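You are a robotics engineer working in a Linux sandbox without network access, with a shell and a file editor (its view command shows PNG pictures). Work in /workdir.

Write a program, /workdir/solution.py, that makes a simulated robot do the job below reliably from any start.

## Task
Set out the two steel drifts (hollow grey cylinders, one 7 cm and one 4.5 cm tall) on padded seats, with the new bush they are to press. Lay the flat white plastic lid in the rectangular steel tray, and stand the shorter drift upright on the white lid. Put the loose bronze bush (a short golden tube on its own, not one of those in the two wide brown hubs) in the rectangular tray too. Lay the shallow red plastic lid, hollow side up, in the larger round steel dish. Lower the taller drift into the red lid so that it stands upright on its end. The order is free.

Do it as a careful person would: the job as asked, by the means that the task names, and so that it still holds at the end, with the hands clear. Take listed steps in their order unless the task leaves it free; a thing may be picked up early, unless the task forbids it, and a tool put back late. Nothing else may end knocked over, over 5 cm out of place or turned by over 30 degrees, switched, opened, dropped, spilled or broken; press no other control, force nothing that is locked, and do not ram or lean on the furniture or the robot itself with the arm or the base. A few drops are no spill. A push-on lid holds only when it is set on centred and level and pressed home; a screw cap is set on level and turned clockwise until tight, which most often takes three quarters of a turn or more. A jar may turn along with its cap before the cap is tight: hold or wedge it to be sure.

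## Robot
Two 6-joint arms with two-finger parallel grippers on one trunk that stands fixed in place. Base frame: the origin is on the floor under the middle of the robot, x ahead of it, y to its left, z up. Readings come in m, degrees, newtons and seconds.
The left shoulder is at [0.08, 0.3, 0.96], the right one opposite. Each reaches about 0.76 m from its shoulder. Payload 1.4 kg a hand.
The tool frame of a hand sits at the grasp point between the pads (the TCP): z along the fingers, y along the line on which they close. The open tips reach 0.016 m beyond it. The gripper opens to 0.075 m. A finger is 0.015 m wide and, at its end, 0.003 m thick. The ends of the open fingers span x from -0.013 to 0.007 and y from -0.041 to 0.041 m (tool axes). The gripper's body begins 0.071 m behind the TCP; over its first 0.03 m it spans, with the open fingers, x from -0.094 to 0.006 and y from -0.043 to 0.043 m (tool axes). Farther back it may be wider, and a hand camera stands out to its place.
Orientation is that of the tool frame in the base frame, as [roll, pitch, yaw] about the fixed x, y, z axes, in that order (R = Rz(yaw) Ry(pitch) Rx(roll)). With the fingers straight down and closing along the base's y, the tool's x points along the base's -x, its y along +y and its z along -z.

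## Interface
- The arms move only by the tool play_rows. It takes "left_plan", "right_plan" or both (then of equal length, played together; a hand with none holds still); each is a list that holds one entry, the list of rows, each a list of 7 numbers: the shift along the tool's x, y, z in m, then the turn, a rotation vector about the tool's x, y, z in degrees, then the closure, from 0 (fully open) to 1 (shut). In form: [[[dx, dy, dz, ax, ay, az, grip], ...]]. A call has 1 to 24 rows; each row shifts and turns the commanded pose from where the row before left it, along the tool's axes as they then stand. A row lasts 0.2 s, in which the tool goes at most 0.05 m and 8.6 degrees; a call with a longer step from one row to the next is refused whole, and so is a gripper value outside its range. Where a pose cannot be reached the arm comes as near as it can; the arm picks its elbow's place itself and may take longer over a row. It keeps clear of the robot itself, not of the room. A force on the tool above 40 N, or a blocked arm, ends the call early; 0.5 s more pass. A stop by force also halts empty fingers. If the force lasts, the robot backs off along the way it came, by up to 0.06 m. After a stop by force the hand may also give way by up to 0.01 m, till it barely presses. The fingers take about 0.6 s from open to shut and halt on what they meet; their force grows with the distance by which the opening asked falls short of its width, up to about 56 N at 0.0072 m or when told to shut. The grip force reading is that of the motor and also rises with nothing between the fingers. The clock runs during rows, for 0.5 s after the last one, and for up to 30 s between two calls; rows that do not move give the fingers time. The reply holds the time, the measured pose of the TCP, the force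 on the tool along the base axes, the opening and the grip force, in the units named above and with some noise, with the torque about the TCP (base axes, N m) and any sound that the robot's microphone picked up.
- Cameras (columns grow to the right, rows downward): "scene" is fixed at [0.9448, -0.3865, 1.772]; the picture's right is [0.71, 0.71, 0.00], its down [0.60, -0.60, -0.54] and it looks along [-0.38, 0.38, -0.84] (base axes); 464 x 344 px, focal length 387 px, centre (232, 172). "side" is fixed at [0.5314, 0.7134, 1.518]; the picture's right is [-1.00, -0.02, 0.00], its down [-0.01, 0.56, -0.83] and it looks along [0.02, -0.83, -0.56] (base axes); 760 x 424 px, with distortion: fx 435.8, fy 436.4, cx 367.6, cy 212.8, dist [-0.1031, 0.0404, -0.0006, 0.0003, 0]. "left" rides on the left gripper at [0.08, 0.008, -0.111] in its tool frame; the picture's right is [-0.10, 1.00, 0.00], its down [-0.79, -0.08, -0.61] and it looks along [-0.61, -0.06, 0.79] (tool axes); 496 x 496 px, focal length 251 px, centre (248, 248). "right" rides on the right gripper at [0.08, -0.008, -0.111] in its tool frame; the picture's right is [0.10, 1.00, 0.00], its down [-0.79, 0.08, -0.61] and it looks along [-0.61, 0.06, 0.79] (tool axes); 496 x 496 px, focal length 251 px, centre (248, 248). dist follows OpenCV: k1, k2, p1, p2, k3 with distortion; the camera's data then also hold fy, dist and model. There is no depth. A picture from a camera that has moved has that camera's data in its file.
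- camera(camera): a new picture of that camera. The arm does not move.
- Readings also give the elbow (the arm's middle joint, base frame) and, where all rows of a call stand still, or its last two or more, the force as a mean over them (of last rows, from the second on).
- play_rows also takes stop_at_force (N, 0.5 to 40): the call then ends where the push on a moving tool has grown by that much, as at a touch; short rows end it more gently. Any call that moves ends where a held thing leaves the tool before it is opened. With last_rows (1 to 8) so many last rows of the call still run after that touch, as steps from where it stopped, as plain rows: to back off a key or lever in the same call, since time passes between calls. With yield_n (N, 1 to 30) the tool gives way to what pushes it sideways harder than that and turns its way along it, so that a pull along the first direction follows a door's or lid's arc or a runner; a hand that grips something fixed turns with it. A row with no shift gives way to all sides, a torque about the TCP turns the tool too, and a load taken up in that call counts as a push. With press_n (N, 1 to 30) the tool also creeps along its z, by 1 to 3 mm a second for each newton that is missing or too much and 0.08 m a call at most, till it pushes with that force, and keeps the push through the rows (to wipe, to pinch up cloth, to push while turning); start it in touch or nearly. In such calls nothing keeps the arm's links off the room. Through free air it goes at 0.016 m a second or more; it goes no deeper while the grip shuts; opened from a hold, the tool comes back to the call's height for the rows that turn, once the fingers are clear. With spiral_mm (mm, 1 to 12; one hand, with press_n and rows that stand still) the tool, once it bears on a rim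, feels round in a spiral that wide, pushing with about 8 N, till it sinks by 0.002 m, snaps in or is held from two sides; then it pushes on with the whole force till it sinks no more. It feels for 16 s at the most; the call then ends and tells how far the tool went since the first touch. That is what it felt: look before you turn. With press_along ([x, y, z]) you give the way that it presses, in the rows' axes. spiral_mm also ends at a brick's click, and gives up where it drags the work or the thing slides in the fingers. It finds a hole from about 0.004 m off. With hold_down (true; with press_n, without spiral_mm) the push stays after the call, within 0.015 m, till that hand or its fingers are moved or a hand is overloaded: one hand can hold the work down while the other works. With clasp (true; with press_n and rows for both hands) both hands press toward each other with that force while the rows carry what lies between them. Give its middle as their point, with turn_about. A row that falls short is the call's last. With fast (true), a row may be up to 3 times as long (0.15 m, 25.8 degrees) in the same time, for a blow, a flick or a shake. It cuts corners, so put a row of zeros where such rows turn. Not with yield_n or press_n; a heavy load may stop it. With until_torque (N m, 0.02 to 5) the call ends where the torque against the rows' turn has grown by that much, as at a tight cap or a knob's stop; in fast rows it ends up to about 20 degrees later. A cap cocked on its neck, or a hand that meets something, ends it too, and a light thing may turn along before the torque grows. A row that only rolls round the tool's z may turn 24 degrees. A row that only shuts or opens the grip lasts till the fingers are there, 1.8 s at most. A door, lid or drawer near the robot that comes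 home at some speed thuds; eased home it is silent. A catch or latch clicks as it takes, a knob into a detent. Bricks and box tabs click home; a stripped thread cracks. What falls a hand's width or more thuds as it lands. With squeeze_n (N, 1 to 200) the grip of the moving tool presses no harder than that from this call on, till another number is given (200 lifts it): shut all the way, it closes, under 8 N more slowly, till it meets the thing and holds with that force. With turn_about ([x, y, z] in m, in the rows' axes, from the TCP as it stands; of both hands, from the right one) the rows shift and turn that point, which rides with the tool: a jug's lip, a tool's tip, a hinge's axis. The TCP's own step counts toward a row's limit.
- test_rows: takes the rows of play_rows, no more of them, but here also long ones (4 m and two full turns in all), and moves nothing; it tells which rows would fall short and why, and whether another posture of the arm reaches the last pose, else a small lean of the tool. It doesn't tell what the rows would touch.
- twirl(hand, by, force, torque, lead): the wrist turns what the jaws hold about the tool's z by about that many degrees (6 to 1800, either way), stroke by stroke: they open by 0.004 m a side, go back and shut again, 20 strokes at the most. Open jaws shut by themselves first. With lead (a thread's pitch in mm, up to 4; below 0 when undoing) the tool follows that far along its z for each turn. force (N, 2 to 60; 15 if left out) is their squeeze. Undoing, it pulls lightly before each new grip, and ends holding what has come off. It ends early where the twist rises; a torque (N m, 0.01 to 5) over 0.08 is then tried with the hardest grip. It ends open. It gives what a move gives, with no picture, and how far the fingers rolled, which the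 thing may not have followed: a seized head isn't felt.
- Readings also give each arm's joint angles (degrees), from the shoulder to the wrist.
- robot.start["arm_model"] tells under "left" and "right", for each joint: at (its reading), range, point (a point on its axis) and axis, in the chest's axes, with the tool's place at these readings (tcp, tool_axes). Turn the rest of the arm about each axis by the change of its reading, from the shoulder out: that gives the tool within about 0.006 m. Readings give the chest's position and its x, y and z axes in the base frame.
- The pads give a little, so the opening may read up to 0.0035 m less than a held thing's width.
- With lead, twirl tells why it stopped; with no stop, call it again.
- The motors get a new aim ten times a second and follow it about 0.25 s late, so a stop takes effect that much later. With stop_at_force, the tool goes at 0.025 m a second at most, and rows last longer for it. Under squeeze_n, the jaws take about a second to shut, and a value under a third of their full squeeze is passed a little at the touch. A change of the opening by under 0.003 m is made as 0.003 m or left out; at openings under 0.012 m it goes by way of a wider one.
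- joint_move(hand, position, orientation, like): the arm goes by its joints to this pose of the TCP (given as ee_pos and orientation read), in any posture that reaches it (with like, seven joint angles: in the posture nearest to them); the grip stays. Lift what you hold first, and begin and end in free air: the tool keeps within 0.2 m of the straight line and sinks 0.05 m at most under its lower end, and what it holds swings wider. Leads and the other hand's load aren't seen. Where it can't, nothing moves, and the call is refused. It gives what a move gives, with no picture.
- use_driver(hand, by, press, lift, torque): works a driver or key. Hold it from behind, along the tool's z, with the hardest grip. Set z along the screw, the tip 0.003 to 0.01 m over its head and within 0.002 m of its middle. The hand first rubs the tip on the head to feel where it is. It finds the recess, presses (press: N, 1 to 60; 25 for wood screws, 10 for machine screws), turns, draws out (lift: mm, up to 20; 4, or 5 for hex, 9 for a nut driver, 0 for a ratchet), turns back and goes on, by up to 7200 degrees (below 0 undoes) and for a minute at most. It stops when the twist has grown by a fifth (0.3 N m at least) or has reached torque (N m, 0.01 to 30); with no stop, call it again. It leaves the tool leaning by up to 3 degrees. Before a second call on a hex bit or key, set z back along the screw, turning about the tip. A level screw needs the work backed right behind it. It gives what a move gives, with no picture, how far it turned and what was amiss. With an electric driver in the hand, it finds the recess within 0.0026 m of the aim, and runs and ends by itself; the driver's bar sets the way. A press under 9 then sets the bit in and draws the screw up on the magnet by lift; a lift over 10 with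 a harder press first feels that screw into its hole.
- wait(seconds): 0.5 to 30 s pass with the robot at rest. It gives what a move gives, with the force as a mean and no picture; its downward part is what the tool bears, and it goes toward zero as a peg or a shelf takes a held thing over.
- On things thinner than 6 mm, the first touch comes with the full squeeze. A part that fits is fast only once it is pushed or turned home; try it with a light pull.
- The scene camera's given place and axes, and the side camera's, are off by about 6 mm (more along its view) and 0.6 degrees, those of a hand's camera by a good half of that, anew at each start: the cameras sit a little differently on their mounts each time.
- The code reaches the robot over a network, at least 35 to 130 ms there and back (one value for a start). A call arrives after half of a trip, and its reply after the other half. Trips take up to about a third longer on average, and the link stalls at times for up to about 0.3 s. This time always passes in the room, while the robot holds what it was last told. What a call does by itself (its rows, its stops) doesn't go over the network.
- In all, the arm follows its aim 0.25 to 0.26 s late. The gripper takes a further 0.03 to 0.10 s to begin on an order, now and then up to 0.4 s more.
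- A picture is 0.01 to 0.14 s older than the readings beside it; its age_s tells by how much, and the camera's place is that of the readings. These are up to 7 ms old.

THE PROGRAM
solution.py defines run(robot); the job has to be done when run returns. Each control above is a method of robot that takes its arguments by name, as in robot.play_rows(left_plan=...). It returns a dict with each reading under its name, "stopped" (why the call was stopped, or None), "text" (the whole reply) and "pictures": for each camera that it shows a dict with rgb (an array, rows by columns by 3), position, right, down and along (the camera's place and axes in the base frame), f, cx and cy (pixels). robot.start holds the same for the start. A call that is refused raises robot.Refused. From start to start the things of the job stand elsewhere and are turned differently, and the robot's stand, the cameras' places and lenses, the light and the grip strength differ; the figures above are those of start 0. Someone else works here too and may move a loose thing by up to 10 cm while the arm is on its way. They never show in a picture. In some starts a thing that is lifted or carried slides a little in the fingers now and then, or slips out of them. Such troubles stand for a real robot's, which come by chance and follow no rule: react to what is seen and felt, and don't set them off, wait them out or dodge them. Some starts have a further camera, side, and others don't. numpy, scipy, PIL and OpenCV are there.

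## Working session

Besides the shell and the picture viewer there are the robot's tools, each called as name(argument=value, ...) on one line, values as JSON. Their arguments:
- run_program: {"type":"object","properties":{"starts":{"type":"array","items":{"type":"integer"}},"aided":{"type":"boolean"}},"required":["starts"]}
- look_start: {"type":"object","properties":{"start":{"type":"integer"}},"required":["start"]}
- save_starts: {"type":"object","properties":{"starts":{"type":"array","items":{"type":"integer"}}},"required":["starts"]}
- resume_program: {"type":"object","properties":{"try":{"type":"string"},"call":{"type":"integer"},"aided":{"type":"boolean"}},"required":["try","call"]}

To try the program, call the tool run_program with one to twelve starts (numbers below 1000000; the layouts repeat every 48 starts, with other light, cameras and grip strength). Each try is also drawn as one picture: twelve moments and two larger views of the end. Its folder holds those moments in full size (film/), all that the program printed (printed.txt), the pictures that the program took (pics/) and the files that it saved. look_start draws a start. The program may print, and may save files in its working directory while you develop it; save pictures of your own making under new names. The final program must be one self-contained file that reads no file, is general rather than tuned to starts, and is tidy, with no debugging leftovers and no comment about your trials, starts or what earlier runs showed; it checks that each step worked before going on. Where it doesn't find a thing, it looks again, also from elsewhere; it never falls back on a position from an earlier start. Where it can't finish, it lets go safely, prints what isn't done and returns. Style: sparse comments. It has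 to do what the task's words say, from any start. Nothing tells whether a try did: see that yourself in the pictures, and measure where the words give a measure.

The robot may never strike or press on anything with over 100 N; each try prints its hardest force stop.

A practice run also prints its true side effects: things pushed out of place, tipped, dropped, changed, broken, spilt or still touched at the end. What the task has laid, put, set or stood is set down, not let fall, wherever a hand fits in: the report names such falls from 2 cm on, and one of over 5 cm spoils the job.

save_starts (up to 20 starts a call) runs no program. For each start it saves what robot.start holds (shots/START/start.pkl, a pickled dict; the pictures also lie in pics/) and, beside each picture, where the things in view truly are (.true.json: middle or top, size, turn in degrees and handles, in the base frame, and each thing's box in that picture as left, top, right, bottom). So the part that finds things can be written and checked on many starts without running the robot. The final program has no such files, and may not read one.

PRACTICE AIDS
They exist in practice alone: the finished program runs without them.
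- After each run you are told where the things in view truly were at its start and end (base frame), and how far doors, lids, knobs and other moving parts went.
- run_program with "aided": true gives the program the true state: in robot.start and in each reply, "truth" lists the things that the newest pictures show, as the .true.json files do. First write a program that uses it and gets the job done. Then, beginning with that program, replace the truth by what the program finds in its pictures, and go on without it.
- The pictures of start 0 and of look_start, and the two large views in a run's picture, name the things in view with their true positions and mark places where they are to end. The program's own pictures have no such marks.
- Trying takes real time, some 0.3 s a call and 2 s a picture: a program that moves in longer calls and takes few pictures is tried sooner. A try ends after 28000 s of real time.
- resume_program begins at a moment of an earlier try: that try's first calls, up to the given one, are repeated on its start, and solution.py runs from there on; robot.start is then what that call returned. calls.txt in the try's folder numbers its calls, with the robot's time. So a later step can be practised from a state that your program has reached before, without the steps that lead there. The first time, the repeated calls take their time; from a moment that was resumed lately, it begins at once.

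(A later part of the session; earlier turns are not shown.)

```bash
cd /workdir; cat src/a_base.py src/b_view.py src/c_shapes.py
```

```text
from collections import Counter, namedtuple
from contextlib import contextmanager
from functools import lru_cache
from itertools import product

import cv2
import numpy as np
from scipy.linalg import block_diag
from scipy.ndimage import maximum_filter
from scipy.spatial.transform import Rotation

BENCH = 0.9
UP = np.array([0.0, 0.0, 1.0])
SIGN = {"left": 1, "right": -1}

# Arm: upper arm, forearm, wrist link, hand length, TCP offset from the roll axis.
L1, L2, L3, L4, OFFSET = 0.264, 0.2522, 0.0738, 0.1668, 0.0435
ELBOW_ZERO = 13.7
JOINT_RANGE = np.array([[-148, -88, 2, -88, -88, -118], [148, 118, 175, 88, 88, 118]])
MAX_GAP = 0.075


def rot(vector):
    return Rotation.from_rotvec(vector).as_matrix()


def rotvec(matrix):
    return Rotation.from_matrix(matrix).as_rotvec()


def unit(v):
    return v / (np.linalg.norm(v, axis=-1, keepdims=True) + 1e-12)


def dot(a, b):
    return (a * b).sum(-1)


def heading(azimuth):
    return np.stack([np.cos(np.radians(azimuth)), np.sin(np.radians(azimuth)), np.zeros(np.shape(azimuth))], -1)


def attitude(azimuth, tilt, roll=0.0):
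    """Tool axes for fingers that lean `tilt` degrees from straight down toward `azimuth`."""
    return (rot(UP * np.radians(azimuth)) @ rot([0, -np.radians(tilt), 0])
            @ np.diag([-1.0, 1.0, -1.0]) @ rot(UP * np.radians(roll)))


def tilt_of(R):
    return np.degrees(np.arccos(np.clip(-R[..., 2, 2], -1, 1)))


def arm_base(side):
    return np.array([0.06, 0.3 * SIGN[side], 0.96])


def bearing(side, point):
    way = point - arm_base(side)
    return np.degrees(np.arctan2(way[..., 1], way[..., 0]))


def posture(side, p, R):
    """Joint angles (degrees), stretch left in the arm (m), and the joints' points and axes."""
    x, y, z = np.moveaxis(R, -1, 0)
    wrist = p - L4 * z - OFFSET * x
    yaw = bearing(side, wrist)
    out, across = heading(yaw), heading(yaw + 90)

    def in_plane(angle):
        return np.sin(angle)[..., None] * out + np.cos(angle)[..., None] * UP

    pitch = np.arctan2(dot(z, out), -z[..., 2])
    swing = np.arcsin(np.clip(dot(z, across), -1, 1))
    shoulder, hinge = arm_base(side) + 0.02 * out, wrist - L3 * in_plane(np.pi - pitch)
    r, h = dot(hinge - shoulder, out), (hinge - shoulder)[..., 2]
    bend = np.arccos(np.clip((r * r + h * h - L1 * L1 - L2 * L2) / (2 * L1 * L2), -1, 1))
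    lean = np.arctan2(r, h) - np.arctan2(L2 * np.sin(bend), L1 + L2 * np.cos(bend))
    normal = in_plane(np.pi / 2 - pitch)
    roll = np.arctan2(dot(y, normal), -dot(x, normal))
    angles = np.degrees(np.stack([np.radians(yaw), lean, bend, np.pi - pitch - lean - bend, swing, roll], -1))
    points = np.stack([arm_base(side) + 0 * out, shoulder, shoulder + L1 * in_plane(lean), hinge, wrist, wrist], -2)
    axes = np.stack([UP + 0 * out, across, across, across, normal, z], -2)
    return angles + [0, 0, ELBOW_ZERO, -ELBOW_ZERO, 0, 0], L1 + L2 - np.hypot(r, h), points, axes


class View:
    """One picture, with its camera model and edge maps."""

    def __init__(self, name, picture):
        self.name, self.rgb = name, picture["rgb"]
        self.size = np.array(self.rgb.shape[1::-1])
        self.focal = np.array([picture["f"], picture.get("fy", picture["f"])])
        self.centre = np.array([picture["cx"], picture["cy"]]) - 0.5
        self.dist = picture.get("dist")
        axes = np.column_stack([picture["right"], picture["down"], picture["along"]])
        self.told = np.array(picture["position"], float), rot(rotvec(axes))
        self.pose, self.aligned = self.told, False
        self.hidden = np.zeros(self.rgb.shape[:2], np.uint8)
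        self.log = np.log(self.rgb.astype(np.float32) + 25)
        self.smooth = cv2.GaussianBlur(self.log, (0, 0), 1.0)
        self.tensors = {}

    def project(self, points):
        local = (points - self.pose[0]) @ self.pose[1]
        xy = local[..., :2] / np.maximum(local[..., 2:], 1e-3)
        if self.dist is not None:
            r2 = np.minimum((xy ** 2).sum(-1, keepdims=True), 2.0)
            xy = xy * (1 + r2 * (self.dist[0] + r2 * (self.dist[1] + r2 * self.dist[4])))
        return xy * self.focal + self.centre

    def outline(self, points, tangents):
        """Pixels and image normals of points on space curves."""
        pixels = self.project(points)
        along = unit(self.project(points + 1e-4 * tangents) - pixels)
        return pixels, np.stack([along[..., 1], -along[..., 0]], -1)

    def motion(self, points):
        """Pixel shift per metre that each point moves (n x 2 x 3)."""
        pixels = self.project(points)
        return np.stack([self.project(points + 1e-4 * e) - pixels for e in np.eye(3)], -1) * 1e4

    def read(self, image, pixels):
        flat = np.clip(pixels, -9, 9999).astype(np.float32).reshape(-1, 2)
        grid = np.pad(flat, ((0, -len(flat) % 512 + 512), (0, 0))).reshape(-1, 512, 2)
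        values = cv2.remap(image, grid, None, cv2.INTER_LINEAR).reshape(-1, *image.shape[2:])
        return values[:len(flat)].reshape(pixels.shape[:-1] + image.shape[2:])

    def shows(self, pixels):
        inside = ((pixels > 2) & (pixels < self.size - 3)).all(-1)
        return inside & (self.read(self.hidden, pixels) == 0)

    def tensor(self, blur):
        """Colour gradient as (strength squared, and its cos and sin parts at twice its angle)."""
        if blur not in self.tensors:
            smooth = cv2.GaussianBlur(self.log, (0, 0), blur)
            gx, gy = (cv2.Scharr(smooth, -1, *d) * (blur / 32) for d in ((1, 0), (0, 1)))
            xx, yy, xy = (gx * gx).mean(2), (gy * gy).mean(2), (gx * gy).mean(2)
            self.tensors[blur] = np.dstack([xx + yy, xx - yy, 2 * xy])
        return self.tensors[blur]

    def gradient(self, pixels, normals, blur):
        """Squared gradient in all, and its surplus along the normals over that across them."""
        t = self.read(self.tensor(blur), pixels)
        nx, ny = normals[..., 0], normals[..., 1]
        return t[..., 0], t[..., 1] * (nx * nx - ny * ny) + t[..., 2] * 2 * nx * ny

    def agreement(self, pixels, normals, blur, faint=0.02):
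        """Near 1 where an edge runs as foreseen, 0 on average elsewhere."""
        total, aligned = self.gradient(pixels, normals, blur)
        cosine = aligned / (total + 1e-9)
        return total / (total + faint ** 2) * (np.exp(3 * (cosine - 1)) - 0.243) / 0.757

    def snap(self, pixels, normals, blur, span):
        """Distance along each normal to the likeliest edge, and that edge's weight."""
        steps = np.linspace(-span, span, 21)
        line = pixels[:, None] + steps[:, None] * normals[:, None]
        total, aligned = self.gradient(line, normals[:, None], blur)
        strength = np.sqrt(np.maximum(aligned, 0)) * np.maximum(aligned, 0) / (total + 1e-9)
        mid = strength[:, 1:-1]
        peaks = (mid >= strength[:, :-2]) & (mid > strength[:, 2:])
        merit = peaks * np.sqrt(mid) * np.exp(-(steps[1:-1] / span) ** 2)
        rows, best = np.arange(len(pixels)), merit.argmax(1) + 1
        a, b, c = (strength[rows, best + k] for k in (-1, 0, 1))
        fine = np.clip(0.5 * (a - c) / np.minimum(a - 2 * b + c, -1e-9), -0.5, 0.5)
        return steps[best] + fine * span / 10, (merit.max(1) > 0) * b * b / (b * b + 0.02 ** 2)


# Radius, height, and the rings (radius, height, part) that show as edges.
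SHAPES = {
    "tray": (0.075, 0.056, [(0.075, 0.056, "back"), (0.075, 0.054, "near"), (0.070, 0.056, "mouth"),
                            (0.063, 0.0, "foot")]),
    "dish": (0.074, 0.042, [(0.074, 0.042, "back"), (0.074, 0.041, "near"), (0.063, 0.0125, "floor"),
                            (0.063, 0.0107, "foot")]),
    "red lid": (0.034, 0.012, [(0.034, 0.0118, "back"), (0.033, 0.0115, "near"), (0.0275, 0.002, "floor"),
                               (0.030, 0.0, "foot")]),
    "white lid": (0.0445, 0.005, [(0.0445, 0.005, "back"), (0.040, 0.005, "far"), (0.0445, 0.0045, "near"),
                                  (0.0445, 0.0, "foot")]),
    "bush": (0.014, 0.02, [(0.014, 0.02, "back"), (0.011, 0.0195, "mouth"), (0.014, 0.0, "foot"),
                           (0.014, 0.02, "sides")]),
    "short drift": (0.018, 0.045, [(0.0178, 0.0443, "back"), (0.0175, 0.044, "near"), (0.0127, 0.0445, "mouth"),
                                   (0.0178, 0.0, "foot"), (0.018, 0.044, "sides")]),
    "tall drift": (0.016, 0.07, [(0.0155, 0.0697, "back"), (0.0155, 0.0693, "near"), (0.0113, 0.0697, "mouth"),
                                 (0.016, 0.0197, "near"), (0.016, 0.0, "foot"), (0.016, 0.069, "sides")]),
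}
TRAY_EXTRA, TRAY_CORE = 0.02, 0.055

# Straight edges of a finger in the tool frame, y counted from the pad.
FINGER_EDGES = np.array([[[0.0059, 0.0, 0.0093], [0.0087, 0.0, -0.0477]],
                         [[-0.0153, 0.0, 0.0033], [-0.0382, 0.0, -0.0307]],
                         [[0.0058, 0.0042, 0.0103], [0.0058, 0.0078, -0.0097]],
                         [[0.0058, 0.0096, -0.0147], [0.0058, 0.0213, -0.0427]]])


def ring(name, radius, count):
    """Points and outward normals round a thing's footprint, in its own plane."""
    angles = (np.arange(count) + 0.5) * 2 * np.pi / count
    normals = np.column_stack([np.cos(angles), np.sin(angles), np.zeros(count)])
    if name != "tray":
        return radius * normals, normals
    core = np.array([TRAY_CORE, TRAY_CORE + TRAY_EXTRA, 0.0])
    nearest = np.clip(0.115 * normals / abs(normals).max(1, keepdims=True) * [0.7, 0.87, 0], -core, core)
    normals = unit(0.115 * normals / abs(normals).max(1, keepdims=True) * [0.7, 0.87, 0] - nearest)
    return nearest + (radius - TRAY_CORE) * normals, normals


def beyond_rim(name, local):
    """How far points, given in a thing's own frame, lie outside its rim."""
    if name != "tray":
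        return np.hypot(local[..., 0], local[..., 1]) - SHAPES[name][0]
    d = abs(local[..., :2]) - [TRAY_CORE, TRAY_CORE + TRAY_EXTRA]
    return np.linalg.norm(np.maximum(d, 0), axis=-1) + np.minimum(d.max(-1), 0) + TRAY_CORE - SHAPES[name][0]


def screened(name, points, eye):
    """Which points a thing's wall hides from the eye, all in the thing's own frame."""
    top = SHAPES[name][1]
    rise = np.maximum(eye[2] - points[:, 2], 1e-6)
    end = np.clip((top - points[:, 2]) / rise, 0, 1)
    rays = points + np.linspace(0, 1, 24)[:, None, None] * end[:, None] * (eye - points)
    outside = beyond_rim(name, rays)
    return (outside.min(0) < -0.001) & (outside.max(0) > -0.001)


def contour(name, eye):
    """Points and tangents of the edges seen from the eye, and which are on the outline, in the thing's own frame."""
    points, tangents, outer = [], [], []
    steep = unit(eye - SHAPES[name][1] * UP)[2] > 0.1
    for radius, height, part in SHAPES[name][2]:
        if part == "sides":
            angles = np.arctan2(eye[1], eye[0]) + np.array([-1, 1]) * np.arccos(min(1, radius / np.hypot(*eye[:2])))
            p = np.array([[radius * np.cos(a), radius * np.sin(a), z] for a in angles for z in np.arange(0.003, height, 0.004)])
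            t, keep = np.tile(UP, (len(p), 1)), True
        else:
            p, normals = ring(name, radius, 8 * int(2 + radius * 100))
            p, t = p + height * UP, np.cross(UP, normals)
            near = dot(eye - p, normals) > 0
            keep = ~screened(name, p, eye) if part == "floor" else {
                "near": near, "foot": near, "back": ~near & (eye[2] > height), "far": ~near & steep, "mouth": steep}[part]
        keep = keep & (abs(dot(unit(eye - p), t)) < 0.92)
        points.append(p[keep])
        tangents.append(t[keep])
        outer += [part in ("back", "foot", "sides")] * keep.sum()
    return np.vstack(points), np.vstack(tangents), np.array(outer, bool)


# Weights for: edges as foreseen; inside redder, yellower, brighter than outside; contrast; lightness; being in view.
LOOKS = {
    "tray": (20, 0, 0, 0, 6, 0, -14),
    "dish": (18, 0, 0, 0, 10, 0, -14),
    "red lid": (15, 12, 0, 0, 0, 0, -12),
    "white lid": (12, 0, 11, 0, 10, 15, -16),
    "bush": (15, 0, 15, 0, 0, 0, -11),
    "short drift": (17, 0, 0, -4, 6, 0, -12),
    "tall drift": (22, 0, 0, 0, 0, 0, -5),
}


def traits(view, name, places, points, tangents, outer, step):
    """What the picture shows along a thing's contour, summed for each place where it might be."""
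    pixels, normals = view.outline(points, tangents)
    scale = view.focal[0] / np.linalg.norm(np.median(places, 0) - view.pose[0])
    seen = view.shows(pixels) & ((points - view.pose[0]) @ view.pose[1][:, 2] > 0.03)
    edges = view.agreement(pixels, normals, np.clip(round(1.2 * scale * step) / 2, 1, 3))
    pixels, normals = pixels[:, outer], normals[:, outer]
    inward = view.project(places + SHAPES[name][1] / 2 * UP)[:, None] - pixels
    normals = normals * np.sign(dot(normals, inward))[..., None] * max(1.8, 0.004 * scale)
    inside, outside = view.read(view.smooth, pixels + normals), view.read(view.smooth, pixels - normals)
    red, green, blue = np.moveaxis(inside - outside, -1, 0)
    light = (red + green + blue) / 3
    colours = np.tanh([(red - green) / 0.25, (green - blue) / 0.2, light / 0.2, abs(light) / 0.15, inside.mean(-1) - 4.8])
    colours = (colours * seen[:, outer]).sum(-1) * len(outer) / max(1, outer.sum())
    return np.column_stack([(edges * seen).sum(1), *colours, seen.sum(1)])


def finger_contour(gap):
    share = np.linspace(0, 1, 14)[:, None, None]
    points = (FINGER_EDGES[:, 0] * (1 - share) + FINGER_EDGES[:, 1] * share).reshape(-1, 3) + [0, gap / 2, 0]
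    tangents = np.tile(unit(FINGER_EDGES[:, 1] - FINGER_EDGES[:, 0]), (14, 1))
    return np.vstack([points, points * [1, -1, 1]]), np.vstack([tangents, tangents * [1, -1, 1]])


def gripper_parts(gap):
    """Corner points of the two fingers and of the body, in the tool frame."""
    finger = np.array([[0.007, 0, 0.016], [0.007, 0.004, 0.016], [-0.013, 0, 0.016], [-0.013, 0.004, 0.016],
                       [0.007, 0.028, -0.05], [0.008, 0.028, -0.07], [0.008, 0, -0.07], [-0.06, 0, -0.06]])
    finger = finger + [0, gap / 2, 0]
    body = np.array([[x, y, z] for x in (0.008, -0.094) for y in (-0.06, 0.06) for z in (-0.062, -0.12)])
    return finger, finger * [1, -1, 1], body


def settle(measure, x, information, passes):
    """Fit parameters to edges. `measure(x, blur, span)` gives offsets, weights and their Jacobian."""
    mean = np.zeros_like(x)
    for blur, span in passes:
        offsets, weights, J = measure(x, blur, span)
        step = np.zeros_like(x)
        for _ in range(5):
            w = weights / (1 + ((offsets - J @ step) / (span / 3)) ** 2)
            total = J.T @ (J * w[:, None]) + information
            step = np.linalg.solve(total, J.T @ (w * offsets) - information @ (x - mean))
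        x = x + step
    return x, total


def calibrate_mount(view, mount, gap):
    """The hand camera's true place and axes in the tool frame, from the fingers in its picture."""
    points, tangents = finger_contour(gap)
    view.pose = mount
    pixels, normals = view.outline(points, tangents)
    shifts = np.mgrid[-9:10, -8:9, -9:10].reshape(3, -1).T * 0.001
    trial = pixels - np.einsum("nij,kj->kni", view.motion(points), shifts)
    merit = view.agreement(trial, normals, 1.5).sum(1) - 0.5 * (shifts ** 2).sum(1) / 0.003 ** 2

    def measure(x, blur, span):
        view.pose = mount[0] + x[:3], rot(x[3:]) @ mount[1]
        pixels, normals = view.outline(points, tangents)
        g = np.einsum("ni,nij->nj", normals, view.motion(points))
        offsets, weights = view.snap(pixels, normals, blur, span)
        return offsets, 2 * weights, -np.hstack([g, np.cross(points - view.pose[0], g)])

    prior = np.diag(np.repeat([0.003, 0.005], 3) ** -2.0)
    x, _ = settle(measure, np.r_[shifts[merit.argmax()], 0, 0, 0], prior, [(1.5, 4), (1, 3), (1, 2), (0.8, 1.5)])
    return mount[0] + x[:3], rot(x[3:]) @ mount[1]
```

```bash
cd /workdir; cat src/d_world.py src/e_arm.py
```

```text
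CARRIERS = {name: ("tray", "dish", "white lid", "red lid") for name in SHAPES}
CARRIERS.update({"tray": (), "dish": (), "white lid": ("tray", "dish"), "red lid": ("tray", "dish")})
PASSES = [(1.5, 5), (1.0, 3), (1.0, 2)]
DOUBT = -0.5


class World:
    """Gaussian estimate of where the things are and of how far each camera is off."""

    def __init__(self, start):
        self.slot, spread = {}, []
        fixed = [name for name in start["pictures"] if name not in SIGN]
        blocks = [(name, [0.1, 0.1, 0.1]) for name in SHAPES]
        blocks += [(name, [0.006] * 3 + [0.009] * 3) for name in fixed]
        blocks += [(side, [0.008, 0.005, 0.006, *np.radians([0.7, 0.7, 1.5, 3.5, 2.5, 2.5])]) for side in SIGN]
        for name, sigma in blocks:
            self.slot[name] = slice(len(spread), len(spread) + len(sigma))
            spread += sigma
        self.fixed = fixed
        self.x, self.cov = np.zeros(len(spread)), np.diag(np.square(spread))
        self.level, self.edge = {}, {}
        self.told_mount, self.mount, self.last_seen = {}, {}, {}
        for side in SIGN:
            view = View(side, start["pictures"][side])
            p, R = reading(start, side)
            self.told_mount[side] = R.T @ (view.told[0] - p), R.T @ view.told[1]
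            self.mount[side] = calibrate_mount(view, self.told_mount[side], start[side + "_finger_gap"])

    def frame(self, name, x=None):
        state = (self.x if x is None else x)[self.slot[name]]
        return np.r_[state[:2], self.level[name]], rot(UP * state[2])

    def place(self, name):
        return self.frame(name)[0]

    def past_edge(self, points):
        y, x = np.transpose(sorted(self.edge.values()) or [(0.0, 0.0)])
        return points[..., 0] - np.interp(points[..., 1], y, x)

    def surface(self, points, name):
        """Height of what a thing would stand on at these places."""
        height = np.full(points.shape[:-1], BENCH)
        for other in CARRIERS[name]:
            if other in self.level:
                origin, axes = self.frame(other)
                over = beyond_rim(other, (points - origin) @ axes) < -0.004
                height = np.where(over, np.maximum(height, origin[2] + floor_of(other)), height)
        return height

    def seat(self, name):
        """The thing that this one stands on or in, if any."""
        for other in CARRIERS[name] if name in self.level else ():
            if other in self.level:
                origin, axes = self.frame(other)
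                if abs(self.level[name] - origin[2] - floor_of(other)) < 0.001 and beyond_rim(other, (self.place(name) - origin) @ axes) < 0:
                    return other
        return None

    @contextmanager
    def without(self, name):
        place = self.place(name)
        del self.level[name]
        yield place
        self.level[name] = place[2]

    def assume(self, name, place, sigma, yaw=0.0):
        """Start the estimate of a thing afresh."""
        s = self.slot[name]
        self.x[s], self.level[name] = [place[0], place[1], yaw], place[2]
        self.cov[s, :] = self.cov[:, s] = 0
        self.cov[s, s] = np.diag([sigma ** 2, sigma ** 2, (sigma / 0.1) ** 2])

    def loosen(self, name, sigma):
        """Allow for a thing having been nudged, or for an arm's error having changed."""
        s = self.slot[name]
        spread = [sigma] * 3 + [0] * 3 + [3 * sigma] * 3 if name in SIGN else [sigma, sigma, 8 * sigma]
        self.cov[s, s] += np.diag(np.square(spread))

    def forget(self, name):
        for other in [n for n in self.level if self.seat(n) == name]:
            self.forget(other)
        self.level.pop(name, None)

    def twist_map(self, side, p, R):
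        """Shift and turn of the tool per unit of each of the arm's errors."""
        _, _, points, axes = posture(side, p, R)
        along = np.stack([np.cross(axes[..., 1, :], UP), axes[..., 1, :], axes[..., 0, :]], -2)
        return np.block([[along, 0 * along], [np.cross(axes, p[..., None, :] - points), axes]]).swapaxes(-1, -2)

    def true_tool(self, side, p, R, x=None):
        twist = self.twist_map(side, p, R) @ (self.x if x is None else x)[self.slot[side]]
        return p + twist[:3], rot(twist[3:]) @ R

    def read_tool(self, side, p, R):
        """The reading at which the tool truly has this pose."""
        q, Q = p, R
        for _ in range(3):
            twist = self.twist_map(side, q, Q) @ self.x[self.slot[side]]
            q, Q = p - twist[..., :3], rot(-twist[..., 3:]) @ R
        return q, Q

    def told_tool(self, view):
        offset, axes = self.told_mount[view.name]
        R = view.told[1] @ axes.T
        return view.told[0] - R @ offset, R

    def aim(self, view, x):
        """Give the view its pose under the state x; return its pivot and twist map."""
        if view.name not in SIGN:
            error = x[self.slot[view.name]]
            view.pose = view.told[0] + error[:3], rot(error[3:]) @ view.told[1]
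            return view.pose[0], np.eye(6)
        told = self.told_tool(view)
        p, R = self.true_tool(view.name, *told, x)
        offset, axes = self.mount[view.name]
        view.pose = p + R @ offset, R @ axes
        return p, self.twist_map(view.name, *told)

    def exposed(self, view, name, origin, axes, x=None):
        """The contour of a thing at this place that no other thing hides, and the whole contour's size."""
        eye = view.pose[0]
        points, tangents, outer = contour(name, (eye - origin) @ axes)
        points, tangents = origin + points @ axes.T, tangents @ axes.T
        keep = (points - eye) @ view.pose[1][:, 2] > 0.03
        for other in self.level:
            if other != name:
                o, A = self.frame(other, x)
                keep &= ~screened(other, (points - o) @ A, (eye - o) @ A)
        return points[keep], tangents[keep], outer[keep], max(1, len(keep))

    def edges(self, view, name, x):
        """Visible edge points of a thing, with their pixels and image normals."""
        points, tangents, _, _ = self.exposed(view, name, *self.frame(name, x), x)
        pixels, normals = view.outline(points, tangents)
        keep = view.shows(pixels)
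        return points[keep], pixels[keep], normals[keep]

    def evidence(self, view, name, origin, axes, span=0.002):
        """Log odds that the thing is within `span` of this place, and the likeliest shift."""
        points, tangents, outer, size = self.exposed(view, name, origin, axes)
        shifts = lattice(span)
        found = traits(view, name, origin + shifts, points + shifts[:, None], tangents, outer, 0.002) / size
        odds = found @ LOOKS[name]
        return odds.max(), shifts[(odds + 20 * found[:, 0]).argmax()]

    def fit(self, view, names, start):
        """State and covariance that fit the picture's edges; each thing may be drawn a little off in it."""
        size = len(self.x)

        def measure(step, blur, span):
            x = self.x + step[:size]
            pivot, twist = self.aim(view, x)
            offsets, weights, rows = [np.zeros(0)], [np.zeros(0)], [np.zeros((0, len(step)))]
            for k, name in enumerate(names):
                points, pixels, normals = self.edges(view, name, x)
                if len(points) < 8:
                    continue
                g = np.einsum("ni,nij->nj", normals, view.motion(points))
                J, own = np.zeros((len(points), len(step))), slice(size + 2 * k, size + 2 * k + 2)
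                J[:, self.slot[name]] = np.column_stack([g[:, :2], np.cross(points - self.frame(name, x)[0], g)[:, 2]])
                J[:, self.slot[view.name]] = -np.hstack([g, np.cross(points - pivot, g)]) @ twist
                J[:, own] = normals
                d, w = view.snap(pixels + step[own], normals, blur, span)
                offsets.append(d)
                weights.append(w / (0.4 ** 2 + (g ** 2).sum(1) * 0.0005 ** 2) * min(1, 20 / len(points)))
                rows.append(J)
            return np.concatenate(offsets), np.concatenate(weights), np.vstack(rows)

        prior = block_diag(np.linalg.inv(self.cov), np.eye(2 * len(names)) / (0.6 if view.name in SIGN else 1.5) ** 2)
        step, information = settle(measure, np.r_[start, np.zeros(2 * len(names))], prior, PASSES)
        return self.x + step[:size], np.linalg.inv(information)[:size, :size]

    def support(self, view, name, x):
        """Agreement of the picture with each visible edge point of a thing."""
        self.aim(view, x)
        return view.agreement(*self.edges(view, name, x)[1:], 1.0, 0.07)

    def starts(self, view, names):
        """Likely camera errors, by sampling the present uncertainty against the picture's edges."""
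        pivot, twist = self.aim(view, self.x)
        s, rng = self.slot[view.name], np.random.default_rng(0)
        pixels, normals, shifts = [], [], []
        for name in names:
            points, u, n = self.edges(view, name, self.x)
            A = view.motion(points)
            shift = np.zeros((len(points), 2, len(self.x)))
            shift[..., s] = -np.concatenate([A, np.cross((points - pivot)[:, None], A)], -1) @ twist
            shift[..., self.slot[name].start:self.slot[name].start + 2] = A[..., :2]
            pixels.append(u[::2])
            normals.append(n[::2])
            shifts.append(shift[::2])
        pixels, normals, shifts = (np.concatenate(a) for a in (pixels, normals, shifts))
        root = np.linalg.cholesky(self.cov)
        shifts = shifts.reshape(-1, len(self.x)) @ root
        _, size, basis = np.linalg.svd(shifts, full_matrices=False)
        size = size[:8] / np.sqrt(len(pixels))
        basis = basis[:8]
        shifts = (shifts @ basis.T).astype(np.float32)
        z = rng.normal(size=(int(np.clip(12 * size[0] * size[1], 300, 9000)), len(basis))) * np.clip(size / 4, 0, 1.3)
        for blur, jitter in ((3.0, 3.0), (2.0, 1.5), (1.5, 0.0)):
            trial = pixels + (z.astype(np.float32) @ shifts.T).reshape(len(z), -1, 2)
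            merit = 0.7 * view.agreement(trial, normals, blur).sum(1) - 0.5 * (z ** 2).sum(1)
            z = z[np.argsort(-merit)[:40]]
            if jitter:
                z = np.vstack([z] + [z + rng.normal(size=z.shape) * np.minimum(jitter / size, 0.7) for _ in range(30)])
        picks = []
        for candidate in z:
            if all(np.linalg.norm((candidate - p) * size) > 4 for p in picks):
                picks.append(candidate)
        return [root @ basis.T @ p for p in picks[:3]]

    def best_fit(self, view, names):
        prior = np.linalg.inv(self.cov)

        def merit(fit):
            x = fit[0]
            return 0.6 * sum(self.support(view, n, x).sum() for n in names) - 0.5 * (x - self.x) @ prior @ (x - self.x)

        best = max((self.fit(view, names, start) for start in self.starts(view, names)), key=merit)
        x, shifts = best[0].copy(), lattice(0.008)
        self.aim(view, x)
        for name in names:
            points, _, normals = self.edges(view, name, best[0])
            agreement = view.agreement(view.project(points + shifts[:, None]), normals, 1.0, 0.07).sum(1)
            x[self.slot[name]][:2] += shifts[(agreement - 400 * np.linalg.norm(shifts, axis=1)).argmax(), :2]
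        return best if np.allclose(x, best[0]) else max(best, self.fit(view, names, x - self.x), key=merit)

    def update(self, view):
        """Fold a picture into the estimate; return the log odds that it gives for each thing in view."""
        if view.name in SIGN:
            p, R = self.told_tool(view)
            last_p, last_R = self.last_seen.get(view.name, (p, R))
            self.last_seen[view.name] = p, R
            self.loosen(view.name, 0.0007 + 0.008 * np.linalg.norm(p - last_p) + 0.0012 * np.linalg.norm(rotvec(R @ last_R.T)))
        names = [n for n in self.level if len(self.support(view, n, self.x)) >= 8]
        before, odds = self.x, {}
        while names:
            self.x, cov = self.best_fit(view, names)
            self.aim(view, self.x)
            odds.update({n: self.evidence(view, n, *self.frame(n))[0] for n in names})
            if min(odds[n] for n in names) > DOUBT:
                self.cov = cov
                break
            self.x, names = before, [n for n in names if odds[n] > DOUBT]
        self.aim(view, self.x)
        view.aligned = view.name in self.fixed or sum(odds[n] for n in names) > 2
        if view.aligned and view.name in SIGN:
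            self.measure_edge(view)
        return odds

    def measure_edge(self, view):
        """The bench's front edge shows as a bright lip over a dark face."""
        y = view.pose[0][1]
        slope, x, dy = np.meshgrid(np.linspace(-0.1, 0.1, 11), np.arange(0.3, 0.7, 0.001), np.linspace(-0.12, 0.12, 25), indexing="ij")
        points = np.stack([x + slope * dy + 0.006, y + dy, np.full(x.shape, BENCH - 0.009)], -1)
        pixels = view.project(points)
        light = view.read(view.smooth, pixels).mean(-1)
        seen = view.shows(pixels) & ((points - view.pose[0]) @ view.pose[1][:, 2] > 0.03)
        seen = seen[:, 4:] & seen[:, :-4]
        rise = ((light[:, 4:] - light[:, :-4]) * seen).sum(-1) / np.maximum(seen.sum(-1), 20)
        found = x[0, 2 + rise.max(0).argmax(), 0]
        if rise.max() > 0.6 and (view.name not in self.edge or abs(found - self.edge[view.name][1]) < 0.015):
            self.edge[view.name] = y, found

    def mask_hand(self, view, gap):
        view.pose = self.mount[view.name]
        for part in gripper_parts(gap):
            hide(view, part)


def lattice(span):
    return np.mgrid[-span:span + 1e-6:0.002, -span:span + 1e-6:0.002, 0:1].reshape(3, -1).T


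def hide(view, points, margin=3):
    hull = cv2.convexHull(np.clip(view.project(points), -3000, 3000).astype(np.int32))
    cv2.fillConvexPoly(view.hidden, hull, 255)
    cv2.polylines(view.hidden, [hull], True, 255, 2 * margin)


def reading(reply, side):
    R = Rotation.from_euler("xyz", reply[side + "_orientation"], degrees=True).as_matrix()
    return np.array(reply[side + "_ee_pos"], float), R


Hold = namedtuple("Hold", "name width frame")
BACKLASH = np.radians([0.07, 0.55, 0.15, 0.35, 0.25, 0.28])


def blend(a, b, share):
    return a[0] + share * (b[0] - a[0]), rot(share * rotvec(b[1] @ a[1].T)) @ a[1]


def between(a, b, step):
    count = int(np.ceil(max(np.linalg.norm(b[0] - a[0]) / step, np.linalg.norm(rotvec(b[1] @ a[1].T)) / 0.09, 1)))
    return [blend(a, b, (k + 1) / count) for k in range(count)]


class Arm:
    """Moves one hand to true poses, working off the sag and friction that its readings show."""

    def __init__(self, robot, world, side):
        self.robot, self.world, self.side = robot, world, side
        self.reply = robot.start
        self.command = self.goal = self.read()
        self.lead = np.zeros(6)
        self.grip = 0.0
        self.holds = None

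    def read(self):
        return reading(self.reply, self.side)

    def pose(self):
        return self.world.true_tool(self.side, *self.read())

    @property
    def gap(self):
        return self.reply[self.side + "_finger_gap"]

    def play(self, poses, **options):
        """Send commanded poses as rows; false if the robot stopped early."""
        poses = [q for a, b in zip([self.command] + poses, poses) for q in between(a, b, 0.048)]
        for first in range(0, len(poses), 24):
            rows = []
            for p, R in poses[first:first + 24]:
                q, Q = self.command
                rows.append([*(Q.T @ (p - q)), *np.degrees(rotvec(Q.T @ R)), self.grip])
                self.command = p, R
            self.reply = self.robot.play_rows(**{self.side + "_plan": [np.array(rows).tolist()]}, **options)
            if self.reply["stopped"]:
                self.command = self.goal = self.read()
                self.lead = np.zeros(6)
                return False
        return True

    def leading(self, pose):
        """The pose that the motors must aim at for the friction in the joints to leave the tool at this one."""
        _, _, points, axes = posture(self.side, *pose)
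        return pose[0] + self.lead @ np.cross(axes, pose[0] - points), rot(self.lead @ axes) @ pose[1]

    def stride(self, pose):
        """Near full stretch the elbow must swing fast, so the tool goes slowly."""
        slack = min(posture(self.side, *q)[1] for q in (pose, self.world.true_tool(self.side, *pose)))
        return 0.003 + 0.3 * max(0, slack)

    def travel(self, start, goals, step, rest):
        p, R = self.leading(start)
        shift, turn = self.command[0] - p, self.command[1] @ R.T
        path, angles, poses = [start], posture(self.side, *start)[0], []
        for a, b in zip([start] + goals, goals):
            for pose in between(a, b, step):
                path += between(path[-1], pose, min(self.stride(path[-1]), self.stride(pose)))
        for pose in path[1:]:
            before, angles = angles, posture(self.side, *pose)[0]
            self.lead = np.clip(self.lead + 8 * np.radians(angles - before), -BACKLASH, BACKLASH)
            p, R = self.leading(pose)
            poses.append((p + shift, turn @ R))
        self.goal = goals[-1]
        return self.play(poses + poses[-1:] * rest)

    def move(self, *poses, step=0.03, tolerance=None):
        """Go through free air along true poses."""
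        goals = [self.world.read_tool(self.side, *pose) for pose in poses]
        done = self.travel(self.read(), goals, step, 2 if tolerance else 0)
        for _ in range(4 if tolerance else 0):
            if not done or np.linalg.norm(self.goal[0] - self.read()[0]) < tolerance:
                break
            done = self.travel(self.read(), goals[-1:], step, 1)
        return done

    def push(self, *poses, step=0.005):
        """Go on from the last goal, so that what the hand touches holds it back softly."""
        return self.travel(self.goal, [self.world.read_tool(self.side, *pose) for pose in poses], step, 1)

    def set_gap(self, gap, **options):
        self.grip = float(np.clip(1 - gap / MAX_GAP, 0, 1))
        return self.play([self.command], **options)
```

```bash
cd /workdir; cat src/f_room.py src/g_plan.py
```

```text
# Sections through the hollow things: (distance beyond the rim, height), from the middle outward.
SECTIONS = {
    "tray": [(-0.2, 0.004), (-0.014, 0.004), (-0.005, 0.056), (0.0, 0.056), (-0.010, 0.0)],
    "dish": [(-0.2, 0.014), (-0.011, 0.014), (-0.002, 0.042), (0.001, 0.042), (-0.005, 0.0)],
    "red lid": [(-0.2, 0.004), (-0.006, 0.004), (-0.002, 0.012), (0.0, 0.012), (-0.003, 0.0)],
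}
TIP = np.array([0.006, 0.0, 0.016])
ROOM = 0.012


def floor_of(name):
    return SECTIONS[name][0][1] if name in SECTIONS else SHAPES[name][1]


def distance_to(name, b, z):
    """Signed distance to a thing's wall from points that lie b beyond its rim and z over its foot."""
    top = SHAPES[name][1]
    section = np.array(SECTIONS.get(name, [(-0.2, top), (0.0, top), (0.0, 0.0)]))
    walls = section[name in SECTIONS:]
    distance = np.full(b.shape, np.inf)
    for (b0, z0), (db, dz) in zip(walls, np.diff(walls, axis=0)):
        t = np.clip(((b - b0) * db + (z - z0) * dz) / (db * db + dz * dz), 0, 1)
        distance = np.minimum(distance, np.hypot(b - b0 - t * db, z - z0 - t * dz))
    inside = (z < np.interp(b, *section[:-1].T) - 0.001) & (b < section[-1, 0] * (1 - z / top))
    return np.where(inside, -distance, distance)


def clearance(world, points, ignore=()):
    """Least distance to the things from each set of points."""
    distance = np.full(points.shape[:-1], 0.03)
    for name in set(world.level) - set(ignore):
        origin, axes = world.frame(name)
        radius, top, _ = SHAPES[name]
        near = points[..., 2] < origin[2] + top + 0.03
        for k in (0, 1):
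            near &= abs(points[..., k] - origin[k]) < 1.3 * radius + 0.03
        local = (points[near] - origin) @ axes
        distance[near] = np.minimum(distance[near], distance_to(name, beyond_rim(name, local), local[:, 2]))
    return distance.min(-1)


def bench_clearance(world, points):
    ahead, above = world.past_edge(points), points[..., 2] - BENCH
    return np.where(ahead > 0, above, np.hypot(ahead, np.maximum(above, 0))).min(-1)


@lru_cache(maxsize=None)
def hand_points(gap):
    """Points on the fingers, and on the body and camera, in the tool frame."""
    z = np.linspace(0.016, -0.07, 19)
    back = np.interp(-z, [-0.016, -0.003, 0.031, 0.07], [-0.013, -0.015, -0.038, -0.065])
    thick = np.interp(-z, [-0.016, 0.01, 0.043, 0.055, 0.07], [0.0034, 0.008, 0.021, 0.022, 0.01])
    fingers = [np.column_stack([0.0065 + s * (back - 0.0065), side * (gap / 2 + t * thick), z])
               for side in (-1, 1) for s, t in ((0, 0), (0, 1), (0.5, 1), (1, 0.8), (1, 0))]
    grid = np.mgrid[-0.094:0.006:9j, -0.046:0.046:9j, -0.101:-0.071:3j].reshape(3, -1).T
    box = grid[(abs(grid[:, 0] + 0.044) > 0.045) | (abs(grid[:, 1]) > 0.045)]
    circle = ring("hand", 1.0, 10)[0]
    parts = [box] + [0.033 * circle + [-OFFSET, 0, z] for z in (-0.12, -0.145, -0.17, -0.2)]
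    parts += [0.006 * circle[::2, ::-1] + [x, 0, -0.111] for x in np.arange(0.01, 0.07, 0.01)]
    parts += [0.016 * np.roll(circle, k, axis=1) + [0.08, y, -0.111] for k in range(3) for y in (-0.006, 0.006)]
    return np.vstack(fingers), np.vstack(parts)


def body_points(name):
    """Points on a round thing, in its own frame."""
    radius, height, _ = SHAPES[name]
    return np.vstack([ring(name, radius, 16)[0] + z * UP for z in (0, height)])


def placed(pose, points):
    return pose[0][..., None, :] + points @ pose[1].swapaxes(-1, -2)


def reach(arm, pose):
    """How much stretch and joint travel (as a length) the arm has left at true poses."""
    angles, slack, _, _ = posture(arm.side, *arm.world.read_tool(arm.side, *pose))
    travel = np.minimum(angles - JOINT_RANGE[0], JOINT_RANGE[1] - angles).min(-1)
    return np.minimum(np.minimum(slack - 0.001, posture(arm.side, *pose)[1]), 0.003 * (travel - 2))


def raised(arm, pose, height):
    """The pose at another height, drawn back toward the shoulder if the arm would be too stretched there."""
    def slack(p):
        return min(posture(arm.side, *q)[1] for q in ((p, pose[1]), arm.world.read_tool(arm.side, p, pose[1])))

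    p, wanted = np.r_[pose[0][:2], height], np.clip(slack(pose[0]), 0.003, 0.015)
    for _ in range(3):
        p = p - max(0, wanted - slack(p)) * heading(bearing(arm.side, p))
    return p, pose[1]


def room(world, pose, gap, load=None, ignore=()):
    """Clearance of the hand and its load (points in the tool frame) at true poses."""
    fingers, body = (placed(pose, points) for points in hand_points(round(gap, 3)))
    parts = [clearance(world, fingers, ignore), clearance(world, body), bench_clearance(world, body)]
    return np.min(parts if load is None else parts + [clearance(world, placed(pose, load), ignore)], 0)


def room_along(world, path, gap, load=None, ignore=()):
    poses = [path[0]] + [pose for a, b in zip(path, path[1:]) for pose in between(a, b, 0.012)]
    return room(world, stacked(poses), gap, load, ignore).min()


def stacked(poses):
    return np.array([p for p, _ in poses]), np.array([R for _, R in poses])


# How upright things are held: fingertip height over the foot and lead past the axis, opening to
# take and to leave, squeeze, how far the thing may lean when set down, and from how high it may be let go.
Grip = namedtuple("Grip", "height lead take leave squeeze lean drops")
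GRIPS = {
    "bush": Grip(0.008, 0.002, 0.055, 0.035, 25, 9, (0, 0.005, 0.01)),
    "red lid": Grip(0.003, 0.002, 0.075, 0.075, 10, 12, (0, 0.005, 0.01)),
    "short drift": Grip(0.023, 0.005, 0.075, 0.060, 200, 3, (0,)),
    "tall drift": Grip(0.044, 0.005, 0.075, 0.060, 200, 3, (0,)),
}
TILTS = range(40, 74, 3)
SWINGS = (0, 8, -8, 16, -16, 25, -25, 40, -40)
OVERHEAD = 0.975


def choose(arm, candidates, gap, path_margin, ignore=()):
    """The (score, pose) with the most room and reach for its cost, out of (cost, pose) pairs."""
    costs, poses = np.array([c for c, _ in candidates]), stacked([pose for _, pose in candidates])
    bound = np.minimum(reach(arm, poses) + 0.001, ROOM)
    able = bound > -0.003
    bound[able] = np.minimum(bound[able], room(arm.world, (poses[0][able], poses[1][able]), gap, ignore=ignore))
    winner = -1.0, None
    for k in np.argsort(costs - bound)[:40]:
        if bound[k] - costs[k] <= winner[0] + 0.0003:
            break
        pose = candidates[k][1]
        winner = max(winner, (min(bound[k], path_margin(pose)) - costs[k], pose), key=lambda w: w[0])
    return winner


def shifted(pose, shift):
    return pose[0] + shift, pose[1]


def overhead(arm, pose, load=None):
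    """The pose lifted until the hand and its load are above everything."""
    points = np.vstack(hand_points(MAX_GAP) + (() if load is None else (load,)))
    return raised(arm, pose, max(pose[0][2], OVERHEAD - (points @ pose[1][2]).min()))


def above(arm, pose, height):
    """On the slant along which the shoulder alone lowers the hand to the pose."""
    return shifted(pose, height * (UP - 0.4 * heading(bearing(arm.side, pose[0]))))


def run_up(pose):
    return shifted(pose, 0.012 * UP - 0.035 * pose[1][:, 2])


def holding(name, foot, azimuth, tilt):
    R, grip = attitude(azimuth, tilt), GRIPS[name]
    return foot + grip.height * UP + grip.lead * heading(azimuth) - R @ TIP, R


def in_tool(pose, foot):
    """An upright thing's frame in the tool frame."""
    return (foot - pose[0]) @ pose[1], pose[1].T


def load_points(name, held):
    return placed(held, body_points(name))


def plan_take(arm, name, tilt):
    foot, gap = arm.world.place(name), GRIPS[name].take

    def path_margin(pose):
        path = [overhead(arm, run_up(pose)), run_up(pose), pose, overhead(arm, pose)]
        return room_along(arm.world, path, gap, ignore=[name])

    ahead = bearing(arm.side, foot)
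    candidates = [(abs(swing) * 5e-5, holding(name, foot, ahead + swing, tilt)) for swing in SWINGS + (60, -60)]
    return choose(arm, candidates, gap, path_margin, [name])


def plan_set(arm, name, held, spots, tilts):
    """The pose that stands a held thing on one of the spots, given as (cost, place)."""
    grip, load = GRIPS[name], load_points(name, held)
    ahead = bearing(arm.side, np.mean([spot for _, spot in spots], 0))
    candidates = []
    for tilt, swing in product(tilts, SWINGS):
        R = attitude(ahead + swing, tilt)
        lean = np.degrees(np.arccos(min(1, R[2] @ held[1][:, 2])))
        offset = np.r_[(R @ held[0])[:2], (load @ R[2]).min()]
        candidates += [(cost + abs(swing) * 5e-5 + 0.002 * lean / grip.lean + 0.3 * drop, (spot + drop * UP - offset, R))
                       for (cost, spot), drop in product(spots, grip.drops)]

    def path_margin(pose):
        down = [overhead(arm, above(arm, pose, 0.03), load), above(arm, pose, 0.03), above(arm, pose, 0.015)]
        away = [pose, run_up(pose), overhead(arm, run_up(pose))]
        return min(room_along(arm.world, down, grip.leave, load, flat), room_along(arm.world, away, grip.leave, None, flat))

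    flat = ["white lid"]
    return choose(arm, candidates, grip.leave, path_margin, flat)


def spots_on(world, name, seat):
    """Where a thing may stand on its seat, each place with a cost."""
    origin, axes = world.frame(seat)
    origin = origin + floor_of(seat) * UP
    if seat == "tray":
        spots = origin + np.mgrid[-0.03:0.03:7j, -0.054:0.054:13j, 0:0:1j].reshape(3, -1).T @ axes.T
        if world.seat("white lid") != "tray":
            spots = spots[(spots - origin) @ axes[:, 1] < -0.04]
        gaps = clearance(world, spots[:, None] + body_points(name) + 0.002 * UP)
        return [(0.5 * max(0, ROOM - gap), spot) for gap, spot in zip(gaps, spots) if gap > 0.005]
    play, price = {"white lid": (0.016, 0.15), "dish": (0.021, 0.1), "red lid": (0.004, 0.6)}[seat]
    ways = [heading(a) * r for r in (play / 2, play) for a in range(0, 360, 45)]
    return [(price * np.linalg.norm(way), origin + way) for way in [np.zeros(3)] + ways]


def plan_carry(arm, name, spots):
    """The best (score, pose) to take a thing such that it can also be set down."""
    winner = -1.0, None
    for tilt in sorted(TILTS, key=lambda t: abs(t - 49)):
        cost = abs(tilt - 49) * 5e-5
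        score, pose = plan_take(arm, name, tilt) if ROOM - cost > winner[0] else winner
        if score - cost > max(winner[0], -0.005):
            tilts = [t for t in TILTS if 0 <= t - tilt <= GRIPS[name].lean]
            with arm.world.without(name) as foot:
                score = min(score, plan_set(arm, name, in_tool(pose, foot), spots, tilts)[0])
            winner = max(winner, (score - cost, pose), key=lambda w: w[0])
    return winner


HOOK_GAP, PINCH_GAP, SLIP_GAP = 0.05, 0.04, 0.012
LID_RADIUS, LID_INSET, LID_READY = SHAPES["white lid"][0], 0.015, 0.024


def hook_lead(tilt):
    """How far beyond the white lid's middle the fingertips are when they bear on its far edge."""
    return np.sqrt(LID_RADIUS ** 2 - HOOK_GAP ** 2 / 4) + 0.004 * np.tan(np.radians(tilt))


def plan_hook(arm):
    """The pose behind the white lid from which it is drawn to the bench's edge."""
    world, lid = arm.world, arm.world.place("white lid")
    candidates = []
    for azimuth, tilt in product(range(-50, 51, 10), range(30, 55, 4)):
        R = attitude(azimuth, tilt)
        pose = lid + (hook_lead(tilt) + 0.007) * heading(azimuth) - R @ TIP, R
        candidates.append((abs(azimuth) * 8e-5 + abs(tilt - 42) * 5e-5, pose))

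    def path_margin(pose):
        ahead = forward(pose)
        way = -((world.past_edge(lid) - LID_INSET) / ahead[0] + 0.007) * ahead
        trail = lid + np.linspace(0.4, 1, 8)[:, None, None] * way + body_points("white lid")
        return min(room_along(world, [overhead(arm, pose), pose, shifted(pose, way)], HOOK_GAP, ignore=["white lid"]),
                   clearance(world, trail, ["white lid"]).min() + 0.008)

    return choose(arm, candidates, HOOK_GAP, path_margin, ["white lid"])


def forward(pose):
    return unit(pose[1][:, 2] * [1, 1, 0])


def pinching(world, azimuth, tilt, roll):
    """The pose with one finger over and one under the overhanging part of the white lid."""
    lid, R, ahead = world.place("white lid"), attitude(azimuth, tilt, roll), heading(azimuth)
    fingers = hand_points(PINCH_GAP)[0] @ R.T
    low = fingers[fingers @ R[:, 1] * R[2, 1] < 0] + (LID_RADIUS - 0.004) * -ahead + lid
    back = max(0, (world.past_edge(low).max() + 0.005) / ahead[0])
    return lid + 0.003 * UP - (LID_RADIUS - 0.004 + back) * ahead, R


def plan_pinch(arm):
    world, candidates = arm.world, []
    for azimuth, tilt, roll in product(range(-45, 46, 15), (84, 78, 72, 66), (90, -90)):
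        pose = pinching(world, azimuth, tilt, roll)
        overlap = LID_RADIUS + TIP[2] - np.linalg.norm((pose[0] - world.place("white lid"))[:2])
        hinge = posture(arm.side, *backed(pose))[2][3]
        if overlap > 0.011 and np.hypot(max(0, hinge[0] - 0.14), max(0, hinge[2] - 0.94)) > 0.055:
            candidates.append((0.5 * (0.02 - overlap) + (84 - tilt) * 2e-4 + abs(azimuth) * 2e-5 + (roll < 0) * 0.001, pose))

    def path_margin(pose):
        path = [overhead(arm, backed(pose)), backed(pose), pose]
        return min(room_along(world, path, PINCH_GAP, ignore=["white lid"]), reach(arm, stacked(path)).min() + 0.007)

    return choose(arm, candidates, PINCH_GAP, path_margin, ["white lid"]) if candidates else (-1.0, None)


def backed(pose):
    return shifted(pose, -0.03 * forward(pose))


def plan_lay(arm, held):
    """The pose that rests the white lid's far edge on the tray's floor, leaving one end of the tray for the bush."""
    world, load = arm.world, load_points("white lid", held)
    origin, axes = world.frame("tray")
    end = -np.sign((world.place("bush") - origin) @ axes[:, 1]) if world.seat("bush") == "tray" else 1
    candidates = []
    for azimuth, tilt, x in product(bearing(arm.side, origin) + np.arange(-32, 25, 8), range(43, 66, 3), (0.012, 0.005)):
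        R = attitude(azimuth, tilt, 90 * np.sign(held[1][1, 2]))
        toe = origin + axes @ [x, 0.027 * end, floor_of("tray")] + LID_RADIUS * heading(azimuth)
        candidates.append(((65 - tilt) * 2e-4 + 0.1 * (0.012 - x), (toe - R @ held[0] - LID_RADIUS * R[:, 2], R)))

    def path_margin(pose):
        return min(room_along(world, [overhead(arm, above(arm, pose, 0.03), load), above(arm, pose, 0.03), pose], SLIP_GAP),
                   room_along(world, [pose, slid_out(pose), overhead(arm, slid_out(pose))], SLIP_GAP))

    return choose(arm, candidates, SLIP_GAP, path_margin)


def pinched(up, ahead=LID_RADIUS):
    """The white lid's frame in the tool frame when it is pinched."""
    return np.array([0, -up * 0.0025, ahead]), rot([-up * np.pi / 2, 0, 0])


def plan_white_lid(arm):
    """The worst score of the moves that the white lid still needs."""
    near = arm.world.past_edge(arm.world.place("white lid")) < LID_READY
    score, pose = plan_pinch(arm) if near else plan_hook(arm)
    if pose is None:
        return score
    with arm.world.without("white lid"):
        return min(score + 0.003 * near, plan_lay(arm, pinched(1))[0] + 0.002)


def slid_out(pose):
    return shifted(pose, 0.002 * UP - 0.028 * pose[1][:, 2])
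```

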